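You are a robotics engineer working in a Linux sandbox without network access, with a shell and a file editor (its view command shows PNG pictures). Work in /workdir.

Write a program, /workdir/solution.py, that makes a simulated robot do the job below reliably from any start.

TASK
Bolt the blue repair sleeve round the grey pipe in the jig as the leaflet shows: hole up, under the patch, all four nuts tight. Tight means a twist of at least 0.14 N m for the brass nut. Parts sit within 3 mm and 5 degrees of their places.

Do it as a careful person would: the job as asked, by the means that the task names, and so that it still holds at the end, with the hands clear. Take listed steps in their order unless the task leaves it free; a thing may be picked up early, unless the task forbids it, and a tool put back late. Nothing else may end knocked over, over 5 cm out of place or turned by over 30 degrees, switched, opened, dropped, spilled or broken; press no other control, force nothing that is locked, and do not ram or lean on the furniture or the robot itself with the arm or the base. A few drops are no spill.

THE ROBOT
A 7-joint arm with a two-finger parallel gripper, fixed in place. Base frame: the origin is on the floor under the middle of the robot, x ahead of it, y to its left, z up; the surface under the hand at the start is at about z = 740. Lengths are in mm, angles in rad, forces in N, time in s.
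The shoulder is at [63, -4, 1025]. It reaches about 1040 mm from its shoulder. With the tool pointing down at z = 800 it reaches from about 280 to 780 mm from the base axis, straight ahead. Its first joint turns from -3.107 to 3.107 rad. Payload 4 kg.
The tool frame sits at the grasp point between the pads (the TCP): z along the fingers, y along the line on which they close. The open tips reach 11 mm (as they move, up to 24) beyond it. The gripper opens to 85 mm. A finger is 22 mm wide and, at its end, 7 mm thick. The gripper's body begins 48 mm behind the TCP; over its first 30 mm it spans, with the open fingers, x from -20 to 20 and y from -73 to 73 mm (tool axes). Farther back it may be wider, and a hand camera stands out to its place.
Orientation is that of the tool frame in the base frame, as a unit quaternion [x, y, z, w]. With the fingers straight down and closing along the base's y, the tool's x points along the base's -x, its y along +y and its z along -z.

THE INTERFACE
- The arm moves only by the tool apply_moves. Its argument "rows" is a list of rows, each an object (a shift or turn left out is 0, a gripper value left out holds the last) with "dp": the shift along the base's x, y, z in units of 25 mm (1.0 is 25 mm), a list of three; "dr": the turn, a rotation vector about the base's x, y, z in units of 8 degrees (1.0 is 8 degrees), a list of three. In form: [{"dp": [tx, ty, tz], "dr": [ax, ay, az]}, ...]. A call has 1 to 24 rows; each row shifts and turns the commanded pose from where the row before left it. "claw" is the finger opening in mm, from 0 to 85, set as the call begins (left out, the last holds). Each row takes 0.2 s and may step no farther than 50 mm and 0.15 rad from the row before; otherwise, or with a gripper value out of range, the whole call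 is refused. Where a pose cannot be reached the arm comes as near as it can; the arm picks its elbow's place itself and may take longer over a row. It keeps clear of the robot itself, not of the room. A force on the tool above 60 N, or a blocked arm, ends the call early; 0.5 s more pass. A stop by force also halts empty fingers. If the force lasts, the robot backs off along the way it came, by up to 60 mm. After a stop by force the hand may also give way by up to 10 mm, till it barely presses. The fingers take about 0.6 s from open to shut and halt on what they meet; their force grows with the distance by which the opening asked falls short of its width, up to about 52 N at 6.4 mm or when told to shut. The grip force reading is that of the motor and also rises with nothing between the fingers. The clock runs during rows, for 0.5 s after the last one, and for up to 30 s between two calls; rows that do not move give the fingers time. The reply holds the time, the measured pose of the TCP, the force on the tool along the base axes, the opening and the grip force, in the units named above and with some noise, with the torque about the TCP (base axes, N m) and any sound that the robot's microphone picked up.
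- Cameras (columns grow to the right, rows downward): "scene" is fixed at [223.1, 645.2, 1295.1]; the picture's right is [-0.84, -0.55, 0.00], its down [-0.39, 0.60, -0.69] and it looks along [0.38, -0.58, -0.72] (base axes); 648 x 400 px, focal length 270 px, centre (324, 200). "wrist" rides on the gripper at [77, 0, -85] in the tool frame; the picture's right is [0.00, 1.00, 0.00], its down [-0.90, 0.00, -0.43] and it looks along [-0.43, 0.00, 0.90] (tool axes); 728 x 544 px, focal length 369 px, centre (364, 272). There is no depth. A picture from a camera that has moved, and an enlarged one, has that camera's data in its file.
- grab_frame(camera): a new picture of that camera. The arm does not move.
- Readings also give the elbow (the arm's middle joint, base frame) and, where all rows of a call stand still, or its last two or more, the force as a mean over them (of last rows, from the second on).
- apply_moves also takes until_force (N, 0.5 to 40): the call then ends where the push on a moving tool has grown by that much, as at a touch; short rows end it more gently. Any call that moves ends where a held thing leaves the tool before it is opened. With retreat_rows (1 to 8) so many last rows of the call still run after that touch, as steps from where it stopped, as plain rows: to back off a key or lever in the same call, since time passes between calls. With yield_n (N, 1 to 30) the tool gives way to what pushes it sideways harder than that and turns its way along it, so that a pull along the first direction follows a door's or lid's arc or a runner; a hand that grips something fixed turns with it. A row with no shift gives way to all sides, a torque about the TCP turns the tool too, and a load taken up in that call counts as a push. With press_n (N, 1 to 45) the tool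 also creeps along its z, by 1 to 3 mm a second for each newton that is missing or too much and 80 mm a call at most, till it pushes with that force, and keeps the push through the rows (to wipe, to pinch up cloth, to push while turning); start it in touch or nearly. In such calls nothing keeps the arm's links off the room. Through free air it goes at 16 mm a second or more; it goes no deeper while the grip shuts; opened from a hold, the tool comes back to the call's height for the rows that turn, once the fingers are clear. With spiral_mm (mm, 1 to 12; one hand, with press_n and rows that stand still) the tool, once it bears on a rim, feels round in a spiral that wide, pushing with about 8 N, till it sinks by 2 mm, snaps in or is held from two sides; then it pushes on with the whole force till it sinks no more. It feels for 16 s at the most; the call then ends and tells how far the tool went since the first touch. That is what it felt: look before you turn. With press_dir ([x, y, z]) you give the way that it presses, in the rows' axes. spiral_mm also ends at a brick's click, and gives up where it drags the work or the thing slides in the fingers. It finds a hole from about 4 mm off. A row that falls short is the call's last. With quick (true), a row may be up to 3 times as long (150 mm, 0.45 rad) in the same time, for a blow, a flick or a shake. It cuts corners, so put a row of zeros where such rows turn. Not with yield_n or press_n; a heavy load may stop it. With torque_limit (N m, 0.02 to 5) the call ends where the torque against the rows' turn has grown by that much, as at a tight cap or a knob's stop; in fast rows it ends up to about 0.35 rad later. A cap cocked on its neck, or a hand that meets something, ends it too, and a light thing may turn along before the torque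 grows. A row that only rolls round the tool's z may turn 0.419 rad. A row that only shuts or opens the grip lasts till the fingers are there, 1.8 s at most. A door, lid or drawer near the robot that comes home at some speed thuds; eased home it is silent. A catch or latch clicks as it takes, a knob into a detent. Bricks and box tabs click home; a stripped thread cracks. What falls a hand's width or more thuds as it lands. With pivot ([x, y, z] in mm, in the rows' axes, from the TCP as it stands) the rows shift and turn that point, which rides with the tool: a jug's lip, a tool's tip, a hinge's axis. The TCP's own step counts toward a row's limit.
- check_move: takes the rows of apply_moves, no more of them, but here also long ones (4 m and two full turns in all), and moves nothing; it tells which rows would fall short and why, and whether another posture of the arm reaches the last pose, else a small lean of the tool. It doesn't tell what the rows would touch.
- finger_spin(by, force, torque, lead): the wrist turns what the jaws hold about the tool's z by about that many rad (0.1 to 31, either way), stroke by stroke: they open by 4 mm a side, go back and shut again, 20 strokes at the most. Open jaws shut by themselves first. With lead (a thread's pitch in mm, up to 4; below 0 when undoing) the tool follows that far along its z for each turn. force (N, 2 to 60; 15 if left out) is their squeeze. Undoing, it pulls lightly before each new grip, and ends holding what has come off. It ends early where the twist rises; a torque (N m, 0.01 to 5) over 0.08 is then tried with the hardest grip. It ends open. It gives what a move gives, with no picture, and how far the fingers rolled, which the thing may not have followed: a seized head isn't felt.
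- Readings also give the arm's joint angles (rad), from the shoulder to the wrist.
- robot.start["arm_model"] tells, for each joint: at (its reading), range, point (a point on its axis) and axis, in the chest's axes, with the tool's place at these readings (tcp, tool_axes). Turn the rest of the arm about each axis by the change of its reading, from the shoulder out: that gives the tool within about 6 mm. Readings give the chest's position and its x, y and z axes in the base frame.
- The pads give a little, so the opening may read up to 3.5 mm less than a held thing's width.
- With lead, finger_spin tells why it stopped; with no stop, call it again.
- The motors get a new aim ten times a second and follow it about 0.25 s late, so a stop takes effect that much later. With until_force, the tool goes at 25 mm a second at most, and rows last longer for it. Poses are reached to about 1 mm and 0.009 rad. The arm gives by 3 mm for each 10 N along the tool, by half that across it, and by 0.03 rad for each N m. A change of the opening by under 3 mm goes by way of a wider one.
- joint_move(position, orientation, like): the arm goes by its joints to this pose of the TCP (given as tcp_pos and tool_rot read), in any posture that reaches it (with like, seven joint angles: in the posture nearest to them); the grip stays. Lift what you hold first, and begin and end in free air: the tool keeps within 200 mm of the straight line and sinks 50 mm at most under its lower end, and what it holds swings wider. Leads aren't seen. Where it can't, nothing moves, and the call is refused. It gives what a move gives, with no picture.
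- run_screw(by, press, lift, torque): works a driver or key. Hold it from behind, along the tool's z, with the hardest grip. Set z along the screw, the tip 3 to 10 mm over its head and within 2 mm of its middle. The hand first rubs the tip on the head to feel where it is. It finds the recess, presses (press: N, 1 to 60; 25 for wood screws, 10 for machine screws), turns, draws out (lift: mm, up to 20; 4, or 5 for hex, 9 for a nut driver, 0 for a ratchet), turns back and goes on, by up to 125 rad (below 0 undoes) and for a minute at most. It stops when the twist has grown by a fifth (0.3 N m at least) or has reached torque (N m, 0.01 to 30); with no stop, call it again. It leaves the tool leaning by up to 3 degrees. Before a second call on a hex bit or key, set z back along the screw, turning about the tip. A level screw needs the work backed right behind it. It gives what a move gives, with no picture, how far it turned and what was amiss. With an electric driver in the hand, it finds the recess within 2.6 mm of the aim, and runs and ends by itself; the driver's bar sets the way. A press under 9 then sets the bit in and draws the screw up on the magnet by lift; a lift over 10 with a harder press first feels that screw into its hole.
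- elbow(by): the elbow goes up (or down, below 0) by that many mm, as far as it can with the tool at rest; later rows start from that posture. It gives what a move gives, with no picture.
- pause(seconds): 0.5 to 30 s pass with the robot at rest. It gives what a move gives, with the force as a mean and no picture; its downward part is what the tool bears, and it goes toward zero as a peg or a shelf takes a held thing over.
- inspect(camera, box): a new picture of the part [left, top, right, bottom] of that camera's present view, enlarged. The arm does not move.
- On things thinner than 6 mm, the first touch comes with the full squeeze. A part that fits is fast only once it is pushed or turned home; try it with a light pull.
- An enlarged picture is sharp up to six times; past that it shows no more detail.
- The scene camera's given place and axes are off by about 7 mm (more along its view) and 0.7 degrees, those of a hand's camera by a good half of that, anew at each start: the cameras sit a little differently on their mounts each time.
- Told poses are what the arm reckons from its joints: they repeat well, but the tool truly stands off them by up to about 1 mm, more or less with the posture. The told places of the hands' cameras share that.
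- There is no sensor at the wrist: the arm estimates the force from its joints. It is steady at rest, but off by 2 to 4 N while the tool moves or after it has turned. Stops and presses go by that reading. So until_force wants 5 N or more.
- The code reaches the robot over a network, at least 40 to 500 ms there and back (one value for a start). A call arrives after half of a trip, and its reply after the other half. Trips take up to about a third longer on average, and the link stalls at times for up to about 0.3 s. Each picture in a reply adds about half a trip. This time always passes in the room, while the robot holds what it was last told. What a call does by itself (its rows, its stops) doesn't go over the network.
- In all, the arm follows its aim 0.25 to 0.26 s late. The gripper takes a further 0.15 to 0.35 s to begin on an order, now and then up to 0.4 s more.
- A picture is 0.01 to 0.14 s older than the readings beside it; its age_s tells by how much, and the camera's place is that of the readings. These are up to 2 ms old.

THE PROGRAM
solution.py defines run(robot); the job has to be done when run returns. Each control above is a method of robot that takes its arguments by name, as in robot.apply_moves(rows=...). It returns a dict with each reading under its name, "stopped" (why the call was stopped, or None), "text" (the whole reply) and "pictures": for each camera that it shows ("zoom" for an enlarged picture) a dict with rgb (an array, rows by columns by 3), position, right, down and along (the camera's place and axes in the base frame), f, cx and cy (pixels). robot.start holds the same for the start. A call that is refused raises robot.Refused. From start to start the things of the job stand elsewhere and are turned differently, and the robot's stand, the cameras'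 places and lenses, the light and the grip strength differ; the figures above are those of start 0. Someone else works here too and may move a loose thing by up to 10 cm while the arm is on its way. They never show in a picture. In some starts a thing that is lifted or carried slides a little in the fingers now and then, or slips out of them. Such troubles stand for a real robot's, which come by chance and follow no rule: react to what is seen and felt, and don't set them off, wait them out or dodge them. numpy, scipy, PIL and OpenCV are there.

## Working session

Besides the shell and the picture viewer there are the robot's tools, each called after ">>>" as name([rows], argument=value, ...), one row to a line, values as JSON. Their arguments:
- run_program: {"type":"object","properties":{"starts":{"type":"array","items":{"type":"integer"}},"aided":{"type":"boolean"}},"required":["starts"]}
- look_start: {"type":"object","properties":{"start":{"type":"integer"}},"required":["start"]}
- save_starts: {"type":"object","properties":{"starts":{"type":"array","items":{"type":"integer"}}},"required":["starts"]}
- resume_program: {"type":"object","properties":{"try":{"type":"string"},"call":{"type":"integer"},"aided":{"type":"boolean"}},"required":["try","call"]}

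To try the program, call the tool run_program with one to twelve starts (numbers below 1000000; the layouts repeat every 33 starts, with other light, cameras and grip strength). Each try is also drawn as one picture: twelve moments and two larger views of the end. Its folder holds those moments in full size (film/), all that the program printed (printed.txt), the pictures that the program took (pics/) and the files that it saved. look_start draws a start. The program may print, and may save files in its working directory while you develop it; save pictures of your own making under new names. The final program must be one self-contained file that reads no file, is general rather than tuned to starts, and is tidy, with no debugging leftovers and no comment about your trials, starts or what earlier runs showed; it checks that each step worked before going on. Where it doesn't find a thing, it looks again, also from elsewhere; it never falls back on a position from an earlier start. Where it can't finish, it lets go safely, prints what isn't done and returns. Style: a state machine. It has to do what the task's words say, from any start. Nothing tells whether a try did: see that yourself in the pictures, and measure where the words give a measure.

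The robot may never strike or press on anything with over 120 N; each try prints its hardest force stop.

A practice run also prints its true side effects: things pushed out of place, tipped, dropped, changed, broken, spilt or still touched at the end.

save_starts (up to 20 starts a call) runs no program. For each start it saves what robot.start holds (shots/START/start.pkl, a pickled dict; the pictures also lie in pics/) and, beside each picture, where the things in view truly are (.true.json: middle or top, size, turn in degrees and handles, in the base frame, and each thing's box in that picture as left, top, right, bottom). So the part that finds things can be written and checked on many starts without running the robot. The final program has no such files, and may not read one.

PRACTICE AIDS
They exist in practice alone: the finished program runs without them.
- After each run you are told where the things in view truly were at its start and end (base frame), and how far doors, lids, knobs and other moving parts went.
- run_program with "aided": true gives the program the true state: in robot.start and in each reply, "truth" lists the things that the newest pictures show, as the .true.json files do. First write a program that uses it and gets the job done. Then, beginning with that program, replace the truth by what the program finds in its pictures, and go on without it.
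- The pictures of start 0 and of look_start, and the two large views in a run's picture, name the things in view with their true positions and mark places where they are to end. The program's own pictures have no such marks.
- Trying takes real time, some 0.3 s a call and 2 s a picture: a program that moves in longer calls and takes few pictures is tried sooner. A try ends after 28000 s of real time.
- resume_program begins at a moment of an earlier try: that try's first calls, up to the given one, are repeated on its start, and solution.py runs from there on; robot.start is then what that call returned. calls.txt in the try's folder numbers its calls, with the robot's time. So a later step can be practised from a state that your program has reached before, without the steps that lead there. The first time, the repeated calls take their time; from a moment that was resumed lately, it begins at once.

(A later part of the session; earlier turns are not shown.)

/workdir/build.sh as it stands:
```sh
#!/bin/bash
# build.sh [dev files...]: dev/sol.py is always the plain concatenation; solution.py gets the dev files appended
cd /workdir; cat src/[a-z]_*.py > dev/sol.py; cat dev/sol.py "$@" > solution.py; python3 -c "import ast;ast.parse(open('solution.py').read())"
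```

```bash
cd /workdir && grep -n "PLAN.*nut\|finger_spin\|CONFIRM nut\|binds\|not on" runs/019_start300/log.txt | head -90 | cut -c1-200
```

```text
473:PLAN nut 1 0.1s hold [ 0.35  0.61 22.05] z [-0.02 -0.03 -1.  ] w 13 op 21 cost 20 goal [672.4 297.9 807.9] yaw -179.9 tilt 0.0
478:CONFIRM nut 1 True 0.72 [476.4 237.7 771.2] yaw -59.8 tilt 0.0 off [ 0.64 -0.45  0.01] truth [478.0, 237.0, 771.0] -90 tilt 0 d=1.8 #299 0.2s
479:PLAN nut 1 0.1s hold [ 0.35 -0.61 22.05] z [-0.02  0.03 -1.  ] w 13 op 21 cost 20 goal [672.4 297.9 807.9] yaw -59.9 tilt 0.0
495:  #311 finger_spin {'by': 31, 'force': 20, 'lead': 1.25, 'torque': 0.06} t 613.0 [673.2, 296.6, 826.1] F [-1.2, 0.5, -1.1] T [-0.09, -0.05, -0.13] w 21.3 0.1  {'mean force': [-1.26, 0.28, -1.01], 
498:CONFIRM nut 1 True 0.75 [672.1 297.2 804.7] yaw -150.4 tilt 0.0 off [-0.46 -0.84  0.54] truth [674.0, 297.0, 804.0] -120 tilt 0 d=1.9 #312 0.3s
500:  #314 finger_spin {'by': 31, 'force': 20, 'lead': 1.25, 'torque': 0.06} t 685.8 [672.3, 296.7, 825.6] F [-2.4, 0.0, -0.8] T [-0.03, -0.35, -0.17] w 20.0 0.0  {'mean force': [-1.77, 0.16, -0.79], 
503:CONFIRM nut 1 True 0.74 [672.0 297.5 801.7] yaw -80.5 tilt 0.0 off [ 0.23 -0.71  0.06] truth [674.0, 297.0, 801.0] 70 tilt 0 d=2.1 #315 0.2s
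505:  #317 finger_spin {'by': 31, 'force': 20, 'lead': 1.25, 'torque': 0.06} t 725.3 [672.2, 297.4, 821.7] F [0.5, -2.9, -0.2] T [0.24, 0.0, -0.02] w 20.0 0.0 the twist at the wrist rose to the torque
508:CONFIRM nut 1 True 0.70 [672.7 297.4 800.2] yaw 61.8 tilt 0.0 off [ 0.78 -1.58 -0.62] truth [674.0, 297.0, 800.0] 92 tilt 0 d=1.4 #318 0.3s
511:PLAN nut 2 0.7s hold [-1.58  2.73 23.11] z [ 0.08 -0.14 -0.99] w 13 op 21 cost 90 goal [733.5 264.1 807.9] yaw 105.1 tilt 0.0
514:CONFIRM nut 2 True 0.71 [476.5 277.9 771.2] yaw -60.0 tilt 0.0 off [ 0.81 -0.29  0.01] truth [478.0, 277.0, 771.0] -90 tilt 0 d=1.7 #321 0.2s
515:PLAN nut 2 0.6s hold [ 3.16  0.   23.11] z [-0.16 -0.   -0.99] w 13 op 21 cost 90 goal [733.5 264.1 807.9] yaw -134.9 tilt 0.0
534:CONFIRM nut 2 True 0.71 [733.1 263.4 807.8] yaw -75.0 tilt 0.0 off [-0.42 -0.69 -0.03] truth [735.0, 263.0, 807.0] -165 tilt 0 d=2.0 #335 0.2s
535:PLAN nut 2 0.0s hold [ 1.58 -2.73 23.11] z [-0.08  0.14 -0.99] w 13 op 21 cost 90 goal [733.1 263.4 807.8] yaw -75.0 tilt 0.0
538:CONFIRM nut 2 True 0.73 [733.2 263.3 807.8] yaw -75.0 tilt 0.0 off [ 0.19 -0.06 -0.03] truth [735.0, 263.0, 807.0] -165 tilt 0 d=1.8 #337 0.2s
539:PLAN nut 2 0.0s hold [ 1.58 -2.73 23.11] z [-0.08  0.14 -0.99] w 13 op 21 cost 90 goal [733.2 263.3 807.8] yaw -75.0 tilt 0.0
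542:  #340 finger_spin {'by': 31, 'force': 20, 'lead': 1.25, 'torque': 0.06} t 823.5 [731.4, 261.3, 831.0] F [-2.4, 2.6, -2.1] T [-0.47, -0.18, -0.07] w 20.5 0.1  {'mean force': [-2.45, 2.17, -2.22], 
545:CONFIRM nut 2 True 0.78 [733.1 263.9 804.4] yaw -155.5 tilt 0.0 off [-0.08 -0.4  -0.85] truth [735.0, 263.0, 804.0] 174 tilt 0 d=2.1 #341 0.3s
547:  #343 finger_spin {'by': 31, 'force': 20, 'lead': 1.25, 'torque': 0.06} t 889.8 [732.5, 260.6, 827.2] F [0.6, 0.4, -1.0] T [-0.2, 0.18, -0.05] w 20.8 0.1  {'mean force': [0.07, 0.79, -1.12], 'fin
550:CONFIRM nut 2 True 0.77 [733.1 263.0 802.2] yaw -85.7 tilt 0.0 off [-1.32 -0.62  0.29] truth [735.0, 262.0, 802.0] -175 tilt 0 d=2.2 #344 0.3s
552:  #346 finger_spin {'by': 31, 'force': 20, 'lead': 1.25, 'torque': 0.06} t 949.0 [731.7, 260.6, 824.9] F [1.0, -2.2, 1.2] T [0.2, -0.03, -0.2] w 20.0 0.0 the twist at the wrist rose to the torque 
555:CONFIRM nut 2 True 0.74 [733.3 263.2 800.4] yaw -12.4 tilt 0.0 off [-0.43 -0.42 -0.43] truth [735.0, 263.0, 800.0] 18 tilt 0 d=1.8 #347 0.3s
558:PLAN nut 3 0.0s hold [-0.   -0.   21.68] z [ 0.  0. -1.] w 13 op 21 cost 0 goal [672.5 263.9 807.9] yaw 165.1 tilt 0.0
561:CONFIRM nut 3 True 0.71 [476.3 317.4 771.2] yaw -60.0 tilt 0.0 off [ 0.68 -0.73  0.05] truth [478.0, 317.0, 771.0] -90 tilt 0 d=1.7 #350 0.2s
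562:PLAN nut 3 0.0s hold [ 0.    0.   21.68] z [ 0. -0. -1.] w 13 op 21 cost 0 goal [672.5 263.9 807.9] yaw -74.9 tilt 0.0
578:  #362 finger_spin {'by': 31, 'force': 20, 'lead': 1.25, 'torque': 0.06} t 1039.5 [673.2, 262.8, 823.5] F [-3.3, 1.7, -2.3] T [-0.27, -0.42, -0.1] w 21.3 0.0  {'mean force': [-3.34, 1.97, -2.18], 
581:CONFIRM nut 3 True 0.73 [671.9 263.2 803.8] yaw -85.3 tilt 0.0 off [-0.01 -0.39  0.21] truth [674.0, 263.0, 803.0] 5 tilt 0 d=2.1 #363 0.3s
583:  #365 finger_spin {'by': 31, 'force': 20, 'lead': 1.25, 'torque': 0.06} t 1111.2 [674.0, 263.7, 823.7] F [-2.9, 3.0, -3.9] T [-0.36, -0.33, -0.03] w 20.0 0.2  {'mean force': [-2.79, 3.15, -3.92],
586:CONFIRM nut 3 True 0.72 [672.7 264.4 800.8] yaw -85.5 tilt 0.0 off [-0.39 -0.25 -0.01] truth [675.0, 264.0, 800.0] -175 tilt 0 d=2.4 #366 0.2s
588:  #368 finger_spin {'by': 31, 'force': 20, 'lead': 1.25, 'torque': 0.06} t 1137.3 [673.7, 263.0, 823.3] F [1.0, -1.6, 1.7] T [0.3, 0.15, -0.1] w 20.0 0.1 the twist at the wrist rose to the torque 
591:CONFIRM nut 3 True 0.73 [673.1 264.0 800.6] yaw 47.5 tilt 0.0 off [ 0.47 -0.06 -0.24] truth [674.0, 263.0, 800.0] 77 tilt 0 d=1.3 #369 0.3s
594:PLAN nut 4 0.8s hold [-4.2  -0.   23.44] z [ 0.21  0.   -0.98] w 13 op 21 cost 120 goal [733.4 298.1 807.9] yaw 45.1 tilt 0.0
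597:CONFIRM nut 4 True 0.67 [476.4 357.6 771.2] yaw 180.0 tilt 0.0 off [ 0.79 -0.56  0.01] truth [478.0, 357.0, 771.0] -90 tilt 0 d=1.7 #372 0.2s
598:PLAN nut 4 0.9s hold [-4.2  -0.   23.44] z [ 0.21  0.   -0.98] w 13 op 21 cost 120 goal [733.4 298.1 807.9] yaw 45.1 tilt 0.0
618:CONFIRM nut 4 True 0.74 [733.1 297.7 807.6] yaw 44.7 tilt 0.0 off [-0.33 -0.4  -0.27] truth [735.0, 297.0, 807.0] 135 tilt 0 d=2.0 #387 0.2s
619:PLAN nut 4 0.0s hold [-4.2  -0.   23.44] z [ 0.21  0.   -0.98] w 13 op 21 cost 120 goal [733.1 297.7 807.6] yaw 44.7 tilt 0.0
622:CONFIRM nut 4 True 0.74 [732.9 298.0 807.4] yaw 45.1 tilt 0.0 off [-0.21  0.31 -0.15] truth [735.0, 297.0, 807.0] 135 tilt 0 d=2.4 #389 0.2s
623:PLAN nut 4 0.0s hold [-4.2  -0.   23.44] z [ 0.21  0.   -0.98] w 13 op 21 cost 120 goal [732.9 298.0 807.4] yaw 45.1 tilt 0.0
626:  #392 finger_spin {'by': 31, 'force': 20, 'lead': 1.25, 'torque': 0.06} t 1208.2 [732.1, 294.4, 832.0] F [3.0, -2.6, 1.1] T [0.59, 0.46, -0.01] w 20.0 0.1 the twist at the wrist rose to the torqu
629:CONFIRM nut 4 True 0.69 [734.7 298.3 806.7] yaw 75.5 tilt 0.0 off [-0.26 -0.19 -0.03] truth [736.0, 297.0, 806.0] -74 tilt 0 d=1.8 #393 0.3s
630:TROUBLE the nut 4 binds above its washer
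642:PLAN nut 4 0.0s hold [ 2.1   3.63 23.44] z [-0.1  -0.18 -0.98] w 13 op 21 cost 120 goal [733.9 297.9 807.1] yaw 135.4 tilt 0.0
645:CONFIRM nut 4 True 0.70 [734.5 298.1 807.1] yaw 135.4 tilt 0.0 off [ 0.61  0.16 -0.  ] truth [736.0, 297.0, 806.0] -74 tilt 0 d=1.8 #402 0.2s
646:PLAN nut 4 0.0s hold [ 2.1   3.63 23.44] z [-0.1  -0.18 -0.98] w 13 op 21 cost 120 goal [734.5 298.1 807.1] yaw 135.4 tilt 0.0
649:  #405 finger_spin {'by': 31, 'force': 20, 'lead': 1.25, 'torque': 0.06} t 1252.3 [731.6, 297.0, 830.5] F [-0.2, -1.5, -3.4] T [0.3, -0.05, 0.02] w 20.0 0.1 the twist at the wrist rose to the torq
652:CONFIRM nut 4 True 0.65 [734.9 298.4 806.3] yaw 70.0 tilt 0.0 off [-0.78 -0.41 -0.63] truth [736.0, 297.0, 806.0] -140 tilt 0 d=1.8 #406 0.3s
653:TROUBLE the nut 4 binds above its washer
665:PLAN nut 4 0.0s hold [-2.1   3.63 23.44] z [ 0.1  -0.18 -0.98] w 13 op 21 cost 120 goal [734.2 298.3 806.1] yaw 70.0 tilt 0.0
668:CONFIRM nut 4 True 0.69 [734.5 298.6 806.2] yaw 69.9 tilt 0.0 off [0.23 0.32 0.09] truth [736.0, 297.0, 806.0] -140 tilt 0 d=2.2 #415 0.2s
669:PLAN nut 4 0.0s hold [-2.1   3.63 23.44] z [ 0.1  -0.18 -0.98] w 13 op 21 cost 120 goal [734.5 298.6 806.2] yaw 69.9 tilt 0.0
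672:  #418 finger_spin {'by': 31, 'force': 20, 'lead': 1.25, 'torque': 0.06} t 1296.9 [731.2, 297.4, 829.9] F [1.8, -0.2, -1.9] T [0.08, 0.32, -0.03] w 20.0 0.1 the twist at the wrist rose to the torq
675:CONFIRM nut 4 True 0.64 [734.4 298.4 806.1] yaw 119.1 tilt 0.0 off [-0.89 -0.14  0.15] truth [736.0, 297.0, 806.0] 149 tilt 0 d=2.1 #419 0.3s
676:TROUBLE the nut 4 binds above its washer
702:PLAN nut 4 0.0s hold [-2.1   3.63 23.44] z [ 0.1  -0.18 -0.98] w 13 op 21 cost 120 goal [733.8 298.3 806.1] yaw 59.3 tilt 0.0
705:CONFIRM nut 4 True 0.77 [733.8 298.2 806.1] yaw 58.9 tilt 0.0 off [-0.02 -0.1   0.  ] truth [736.0, 297.0, 806.0] 149 tilt 0 d=2.5 #440 0.2s
706:PLAN nut 4 0.0s hold [-2.1   3.63 23.44] z [ 0.1  -0.18 -0.98] w 13 op 21 cost 120 goal [733.8 298.2 806.1] yaw 58.9 tilt 0.0
709:  #443 finger_spin {'by': 31, 'force': 20, 'lead': 1.25, 'torque': 0.06} t 1378.0 [731.0, 297.4, 829.6] F [-1.0, -1.2, 1.3] T [0.23, -0.19, -0.04] w 20.0 0.1 the twist at the wrist rose to the tor
712:CONFIRM nut 4 True 0.80 [733.8 297.8 805.8] yaw 161.2 tilt 0.0 off [-1.36  0.17 -0.3 ] truth [736.0, 297.0, 806.0] 131 tilt 0 d=2.4 #444 0.3s
713:TROUBLE the nut 4 binds above its washer
725:PLAN nut 4 0.0s hold [ 2.1  -3.63 23.44] z [-0.1   0.18 -0.98] w 13 op 21 cost 120 goal [733.5 297.8 806.7] yaw -78.7 tilt 0.0
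728:CONFIRM nut 4 True 0.72 [733.2 297.3 806.7] yaw -79.1 tilt 0.0 off [-0.29 -0.5  -0.01] truth [736.0, 297.0, 806.0] 131 tilt 0 d=2.8 #453 0.2s
729:PLAN nut 4 0.0s hold [ 2.1  -3.63 23.44] z [-0.1   0.18 -0.98] w 13 op 21 cost 120 goal [733.2 297.3 806.7] yaw -79.1 tilt 0.0
732:  #456 finger_spin {'by': 31, 'force': 20, 'lead': 1.25, 'torque': 0.06} t 1421.7 [731.9, 294.6, 830.8] F [-0.7, -2.6, 1.8] T [0.46, -0.17, -0.19] w 20.0 0.0 the twist at the wrist rose to the tor
735:CONFIRM nut 4 True 0.70 [734.5 298.0 806.1] yaw 137.0 tilt 0.0 off [-0.59 -0.28 -0.49] truth [736.0, 297.0, 805.0] 107 tilt 0 d=1.8 #457 0.2s
736:TROUBLE the nut 4 binds above its washer
748:PLAN nut 4 0.0s hold [ 2.1   3.63 23.44] z [-0.1  -0.18 -0.98] w 13 op 21 cost 120 goal [733.8 297.9 806.1] yaw 136.7 tilt 0.0
751:CONFIRM nut 4 True 0.67 [734.2 298.2 806.1] yaw 136.8 tilt 0.0 off [ 0.42  0.26 -0.02] truth [736.0, 297.0, 805.0] 107 tilt 0 d=2.1 #466 0.2s
752:PLAN nut 4 0.0s hold [ 2.1   3.63 23.44] z [-0.1  -0.18 -0.98] w 13 op 21 cost 120 goal [734.2 298.2 806.1] yaw 136.8 tilt 0.0
755:  #469 finger_spin {'by': 31, 'force': 20, 'lead': 1.25, 'torque': 0.06} t 1470.4 [731.0, 295.3, 830.3] F [0.0, 1.3, -2.2] T [-0.29, 0.14, 0.08] w 20.0 0.0 the twist at the wrist rose to the torqu
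758:CONFIRM nut 4 True 0.69 [734.7 297.5 805.9] yaw 118.7 tilt 0.0 off [-0.23  0.39  0.05] truth [736.0, 296.0, 805.0] 28 tilt 0 d=2.0 #470 0.2s
759:TROUBLE the nut 4 binds above its washer
771:PLAN nut 4 0.0s hold [ 4.2   0.   23.44] z [-0.21 -0.   -0.98] w 13 op 21 cost 120 goal [734.0 297.3 805.8] yaw 178.5 tilt 0.0
774:CONFIRM nut 4 True 0.74 [734.0 297.3 805.8] yaw 178.4 tilt 0.0 off [-0.07  0.05 -0.01] truth [736.0, 296.0, 805.0] 28 tilt 0 d=2.4 #479 0.2s
775:PLAN nut 4 0.0s hold [ 4.2   0.   23.44] z [-0.21 -0.   -0.98] w 13 op 21 cost 120 goal [734.0 297.3 805.8] yaw 178.4 tilt 0.0
778:  #482 finger_spin {'by': 31, 'force': 20, 'lead': 1.25, 'torque': 0.06} t 1521.3 [729.3, 297.4, 834.0] F [3.6, -6.1, 2.3] T [1.05, 0.55, 0.1] w 0.0 37.7 the grip shut on nothing {'mean force': [3
781:CONFIRM nut 4 False 0.20 [733.8 298.3 804.9] yaw -42.5 tilt 0.0 off [0.26 0.28 0.05] truth [735.0, 297.0, 804.0] 107 tilt 0 d=1.8 #483 0.2s
782:TROUBLE the nut 4 is not on its stud
794:PLAN nut 4 0.0s hold [ 2.1  -3.63 23.44] z [-0.1   0.18 -0.98] w 13 op 21 cost 120 goal [733.2 298.6 804.8] yaw -102.4 tilt 0.0
797:CONFIRM nut 4 True 0.67 [733.6 298.7 804.8] yaw -102.7 tilt 0.0 off [0.42 0.1  0.01] truth [735.0, 297.0, 804.0] 107 tilt 0 d=2.2 #492 0.2s
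798:PLAN nut 4 0.0s hold [ 2.1  -3.63 23.44] z [-0.1   0.18 -0.98] w 13 op 21 cost 120 goal [733.6 298.7 804.8] yaw -102.7 tilt 0.0
801:  #495 finger_spin {'by': 31, 'force': 20, 'lead': 1.25, 'torque': 0.06} t 1582.1 [730.3, 295.8, 833.0] F [0.4, 0.4, 3.9] T [0.05, -0.06, 0.01] w 0.0 37.4 the grip shut on nothing {'mean force': [
804:CONFIRM nut 4 False 0.16 [734.8 301.2 800.3] yaw 12.7 tilt 0.0 off [ 0.62  3.15 -3.61] truth [735.0, 297.0, 803.0] -163 tilt 0 d=4.2 #496 0.2s
805:TROUBLE the nut 4 is not on its stud
817:PLAN nut 4 0.0s hold [-4.2   0.   23.44] z [ 0.21 -0.   -0.98] w 13 op 21 cost 120 goal [733.6 298.6 803.4] yaw 47.7 tilt 0.0
820:CONFIRM nut 4 True 0.69 [733.7 298.5 803.4] yaw 47.0 tilt 0.0 off [ 0.05 -0.16  0.01] truth [735.0, 297.0, 803.0] -163 tilt 0 d=2.0 #505 0.2s
821:PLAN nut 4 0.0s hold [-4.2   0.   23.44] z [ 0.21 -0.   -0.98] w 13 op 21 cost 120 goal [733.7 298.5 803.4] yaw 47.0 tilt 0.0
824:  #508 finger_spin {'by': 31, 'force': 20, 'lead': 1.25, 'torque': 0.06} t 1619.6 [732.5, 293.9, 826.6] F [-1.1, 0.8, -1.9] T [-0.14, -0.21, -0.29] w 20.0 0.1 the twist at the wrist rose to the to
827:CONFIRM nut 4 True 0.72 [734.5 297.7 803.7] yaw 19.5 tilt 0.0 off [-0.64 -0.32  0.3 ] truth [736.0, 296.0, 803.0] 169 tilt 0 d=2.3 #509 0.3s
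828:TROUBLE the nut 4 binds above its washer
840:PLAN nut 4 0.0s hold [-2.1   3.63 23.44] z [ 0.1  -0.18 -0.98] w 13 op 21 cost 120 goal [734.0 297.4 803.8] yaw 79.7 tilt 0.0
```

```bash
cd /workdir && sed -n '/^def glimpses/,/^def detect_fallen/p;' src/c_vision.py | head -120; grep -n "^def \|^class " src/c_vision.py; cat dev/replay.py; sed -n 400,406p runs/019_start304/log.txt | cut -c1-260
```

```text
def glimpses(points, views, others):
    """Yields for each view the log colours at the points, and which of them it sees."""
    for view in views:
        pixels = view.project(points)
        free = sight(view.camera[:3, 3], points, others) == 1
        yield sample(view.log, pixels[None])[0], free & view.past_gripper(pixels)


def overlap(shape, place, others, gap):
    """The share of a shape's bulk that comes nearer to other things than the gap."""
    cores = apply(place, [corners.mean(0) for corners in shape.corners])
    gaps = np.min([other.gap(apply(inverse(there), cores)) for other, there in others], axis=0)
    return np.average(gaps < gap, weights=[np.ptp(corners, axis=0).prod() for corners in shape.corners])


def plausibility(kind, place, views, others):
    """From 1 down to 0 for a large thing that would be inside another, a buried patch or a pipe that is not grey."""
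    shape = SHAPES[kind]
    if overlap(shape, place, others, -1.5 if place[2, 2] > 0.9 else 0.5) > 0.45:
        return 0.0
    if kind == "patch":
        shown = [sight(view.camera[:3, 3], apply(place, shape.sketch), others) == 1 for view in views]
        return ramp(np.mean(shown), 0.15, 0.5)
    if kind == "pipe":
        back = apply(place, list(product(range(-95, 96, 4), (-7, -3, 3, 7), [12])))
        grey = np.concatenate([colours(log[None])["grey"][0, seen] for log, seen in glimpses(back, views, others)])
        return ramp(grey.sum() / (len(grey) + 1), 0.7, 0.92)
    return 1.0


def credit(kind, found, views, others):
    """Marks down a large thing that is not plausible, and a small part that would fit aside too or is blue.

    A bare boss is blue; some blue is allowed for a leaning part, which mirrors the sleeve.
    """
    score, place = found
    if kind in FACES:
        return score * plausibility(kind, place, views, others), place
    ring = np.array([apply(turn(yaw * DEG * Z), 6.5 * X) for yaw in range(0, 360, 5)])
    blue = [it for log, seen in glimpses(apply(place, ring), views, others)
            for it in log[seen] @ [-1, 0, 1] + 0.36 * place[2, 2] ** 2]
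    aside = agreement(SHAPES[kind], [place, *(shift(*way) @ place for way in ring)], views, others)[1:]
    return (score - max(aside.max() - 0.25, 0)) * ramp(np.median(blue or 1), 0.71, 0.53), place


def detect_upright(kind, guess, views, others):
    """The score and the pose of a large thing that stands near a guess."""
    found = recognise(SHAPES[kind], guess, views, leeway(SHAPES[kind], 13), others)
    score, place = credit(kind, found, views, others)
    return score * paint(FACES[kind], place, views), place


def detect_pipe(kind, guess, views, others):
    """The same for the pipe, lying level or sloping: first its sides are sought, and then its ends."""
    shape, found = SHAPES[kind], []
    for spread in ((0, 6, 2, 0, 0.02, 0.05), (0, 12, 9, 0, 0.08, 0.06), (0, 12, 20, 0, 0.3, 0.08)):
        place = home_in(shape, guess, views, spread, others, rounds=7)
        place = home_in(shape, place, views, (70, 0, 0, 0, 0, 0), others, rounds=2)
        found.append(credit(kind, recognise(shape, place, views, (4, 3, 4, 0, 0.04, 0.02), others), views, others))
    return max(found, key=score_of)


def detect_tumbled(kind, guess, views, others):
    """The same for a part at any tilt: trial poses are shaken till they fill the areas of its colour."""
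    def merit(places):
        points, filled = apply_each(places, shape.sketch), 0
        for view, mask in zip(views, masks):
            pixels = view.project(points)
            spans = np.linalg.svd(pixels - pixels.mean(1, keepdims=True), compute_uv=False) / view.f
            filled += spans.prod(1) ** 0.5 * (sample(mask, pixels, cv2.BORDER_CONSTANT).mean(1) - 0.4)
        return filled / (1 + 3 * intrusion(shape, places, others))

    shape, face, random, masks = SHAPES[kind], FACES[kind], np.random.default_rng(0), []
    for view in views:
        zoom = 0.5 / view.scale(guess[:3, 3])
        small = colours(cv2.resize(view.log, None, fx=zoom, fy=zoom, interpolation=cv2.INTER_AREA))[face.colour]
        small = cv2.morphologyEx(small, cv2.MORPH_CLOSE, np.ones((face.slot // 2 + 1,) * 2))
        masks.append(cv2.resize(small, None, fx=1 / zoom, fy=1 / zoom) ** 0.5)
    middle = shift(*shape.bounds[0])
    places, merits = raised(guess, 15) @ middle @ nudge(random.normal(0, 8, (400, 6))) @ inverse(middle), -np.inf
    for size in np.geomspace(1, 0.1, 100):
        trials = places @ middle @ nudge(random.normal(0, size, (400, 6)) * np.repeat([5, 0.3], 3)) @ inverse(middle)
        new = merit(trials)
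        places, merits = np.where((new > merits)[:, None, None], trials, places), np.maximum(new, merits)
    best = sorted(places[merits > max(np.median(merits), 0)], key=lambda it: -agreement(shape, [it], views, others, 1))
    found = [recognise(shape, place, views, leeway(shape, 4, 4, 4), others, rounds=8) for place in best[:5]]
    return max([(0.0, guess)] + [credit(kind, it, views, others) for it in found], key=score_of)


def detect_large(kind, views, level, spots, margin, others):
    """Yields the score and the pose for each likely place of a thing that shows by its colour or its shading."""
    def chart(lift=0):
        return Chart(views, level + standing(kind) + face.height + lift, spots, margin + face.length / 2)

    face = FACES[kind]
    if kind == "pipe":
        ranked = [it for lift in (0, 15, 30) for it in enumerate(chart(lift).bars(face.length, face.width, 8))]
        trials = [(detect_pipe, peak) for _, peak in sorted(ranked, key=score_of)]
    elif kind in STANCES:
        blobs, heaps = chart().blobs(*face[:4], 8), chart().heaps(face.colour, face.length, 3)
        trials = [*product([detect_upright], blobs), *product([detect_tumbled], blobs + heaps)]
    else:
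        trials = product([detect_upright], chart().blobs(*face[:4], 20))
    for detector, peak in trials:
        guess = raised(peak, -face.height)
        near = best_views(SHAPES[kind], guess, views, 4)
        score, place = detector(kind, guess, near, others) if near else (0.0, guess)
        yield score, place
        if score > (0.44 if kind == "pipe" else 0.5):
            return


def detect_fallen(kind, views, level, spots, margin, others):
5:def ramp(value, zero, one):
9:def blur(image, sigma):
13:def sample(image, pixels, border=cv2.BORDER_REPLICATE):
18:def grain(image, sigma, faint=6e-4):
27:class Mount:
40:class View:
120:def visible_edges(view, shape, seen, others):
137:def adjust(terms, spread, reaches):
169:def agreement(shape, places, views, others=(), slack=0.0):
189:def in_frame_of(frame, place):
196:def intrusion(shape, places, others):
207:def home_in(shape, place, views, spread, others=(), frame=None, rounds=5):
222:def score_of(found):
226:def fit(shape, place, views, spread, others=(), frame=None, reaches=(2.0, 1.2, 0.7, 0.5)):
234:def recognise(shape, guess, views, spread, others=(), frame=None, rounds=5):
241:def leeway(shape, across, up=0.15, tilt=0.0):
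247:def locate(shape, guess, views, others, across, up):
254:def calibrate(jig, views):
276:def colours(log):
291:def bareness(log):
296:class Chart:
385:def best_views(shape, place, views, count):
393:def paint(face, place, views):
402:def glimpses(points, views, others):
410:def overlap(shape, place, others, gap):
417:def plausibility(kind, place, views, others):
432:def credit(kind, found, views, others):
447:def detect_upright(kind, guess, views, others):
454:def detect_pipe(kind, guess, views, others):
464:def detect_tumbled(kind, guess, views, others):
491:def detect_large(kind, views, level, spots, margin, others):
514:def detect_fallen(kind, views, level, spots, margin, others):
544:def unrolled(pipe, view, others, xs, rolls):
554:def hole_roll(pipe, view, others):
569:def seam_roll(stretches):
from tools import *
class R: Refused=KeyError
def replay(d,n):
    """job in the state of the last snapshot before call n"""
    r=Run(d); rb=R(); rb.start=pickle.load(open('/workdir/shots/0/start.pkl','rb')); rb.start.update({k:v for k,v in r.start.items() if k in('arm_model','chest position')}); job=Job(rb); b=job.bench
    tag,k,bs,ar,job.untried=[x for x in r.state['notes'] if x[1]<n][-1]
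    b.__dict__.update(bs); job.arm.aim=ar['aim']; job.arm.mount=r.mount
    job.arm.reading=[c[2] for c in r.calls[:k] if 'joint angles' in c[2]][-1]
    for ns,name,T,sc in r.state['fits']:
        if k<ns[-1]<=n and sc>.42 and name!='stud': b.note(name,T)
    b.chart=Chart.__new__(Chart); b.chart.__dict__=pickle.load(open(r.d+'/chart.pkl','rb'))
    return r,job,b
  #268 apply_moves {'rows': 3, 'claw': 21} t 875.0 [679.1, 390.4, 874.2] F [0.6, 0.0, 0.2] T [-0.03, 0.21, -0.01] w 21.3 0.1  
  #269 apply_moves {'rows': 9, 'until_force': 10} t 877.6 [684.8, 396.3, 830.7] F [0.5, 0.0, 0.8] T [-0.03, 0.01, 0.06] w 21.3 0.0  
  #270 finger_spin {'by': 31, 'force': 20, 'lead': 1.25, 'torque': 0.06} t 955.2 [682.6, 394.9, 833.8] F [0.6, 0.6, 1.0] T [-0.09, 0.04, -0.05] w 0.0 35.6 the grip shut on nothing {'mean force': [-0.52, -0.84, 2.3], 'fingers rolled': 9.896, 'strokes': 6}
     TEXT 
  #271 inspect [296, 287, 428, 386]
CONFIRM nut 3 False 0.65 [686.5 396.8 803.8] yaw -13.9 tilt 0.0 off [ 0.5  -0.47 -1.52] truth [686.0, 397.0, 805.0] 16 tilt 0 d=0.6 #271 0.3s
TROUBLE the nut 3 is not on its stud
```

```bash
cd /workdir && ./build.sh && awk 'length>120' solution.py; sed -n 1,40p solution.py; grep -n -i "truth\|debug\|open(\|pickle\|TODO\|start [0-9]\|run 0\|layout\|imwrite\|\.save" solution.py; python3 - <<'E'
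import ast,re
s=open('solution.py').read(); t=ast.parse(s)
names=set()
for n in ast.walk(t):
    if isinstance(n,(ast.FunctionDef,ast.ClassDef)): names.add(n.name)
    elif isinstance(n,ast.Name) and isinstance(n.ctx,ast.Store): names.add(n.id)
    elif isinstance(n,ast.alias): names.add((n.asname or n.name))
    elif isinstance(n,ast.Attribute) and isinstance(n.ctx,ast.Store): names.add(n.attr)
print('once only:',[n for n in names if len(re.findall(r'\b'+re.escape(n)+r'\b',s))<2])
E
grep -n "print(" solution.py; rm -rf /tmp/src_v9; cp -r src /tmp/src_v9; cp solution.py /tmp/solution_v9.py; md5sum solution.py
```

```text
"""Bolts the repair sleeve round the pipe in the jig.

Every thing is modelled by its edges, which are fitted to the wrist camera's pictures; grips are planned against the
same models. The class Job, at the end, is the state machine:

    survey -> clear_jig -> lower_shell -> pipe -> hole_up -> patch -> upper_shell -> washers -> nuts -> tighten
           -> true_up -> finish

A step that does not work leads to recover, and from there back to the work or, if it keeps failing, to give_up.
"""
from collections import Counter, namedtuple
from contextlib import suppress
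from functools import cached_property, lru_cache
from itertools import dropwhile, product

import cv2
import numpy as np
from scipy.spatial.transform import Rotation

DEG = np.pi / 180
X, Y, Z = np.eye(3)


# ---------------------------------------------------------------- poses

def unit(v):
    v = np.asarray(v, float)
    return v / (np.linalg.norm(v, axis=-1, keepdims=True) + 1e-12)


def wrap(angle, period=2 * np.pi):
    return (angle + period / 2) % period - period / 2


def pose(rotation=np.eye(3), place=(0, 0, 0)):
    T = np.eye(4)
    T[:3, :3], T[:3, 3] = rotation, place
    return T


once only: []
1868:                print(f"{state.__name__}: {trouble}")
2108:        print("The sleeve is bolted on.")
2130:        print("Not done:", ", ".join([f"fitting the {name}" for name in self.left()]
25c5f8b7b565be89a9bc897f68cc0b35  solution.py
```

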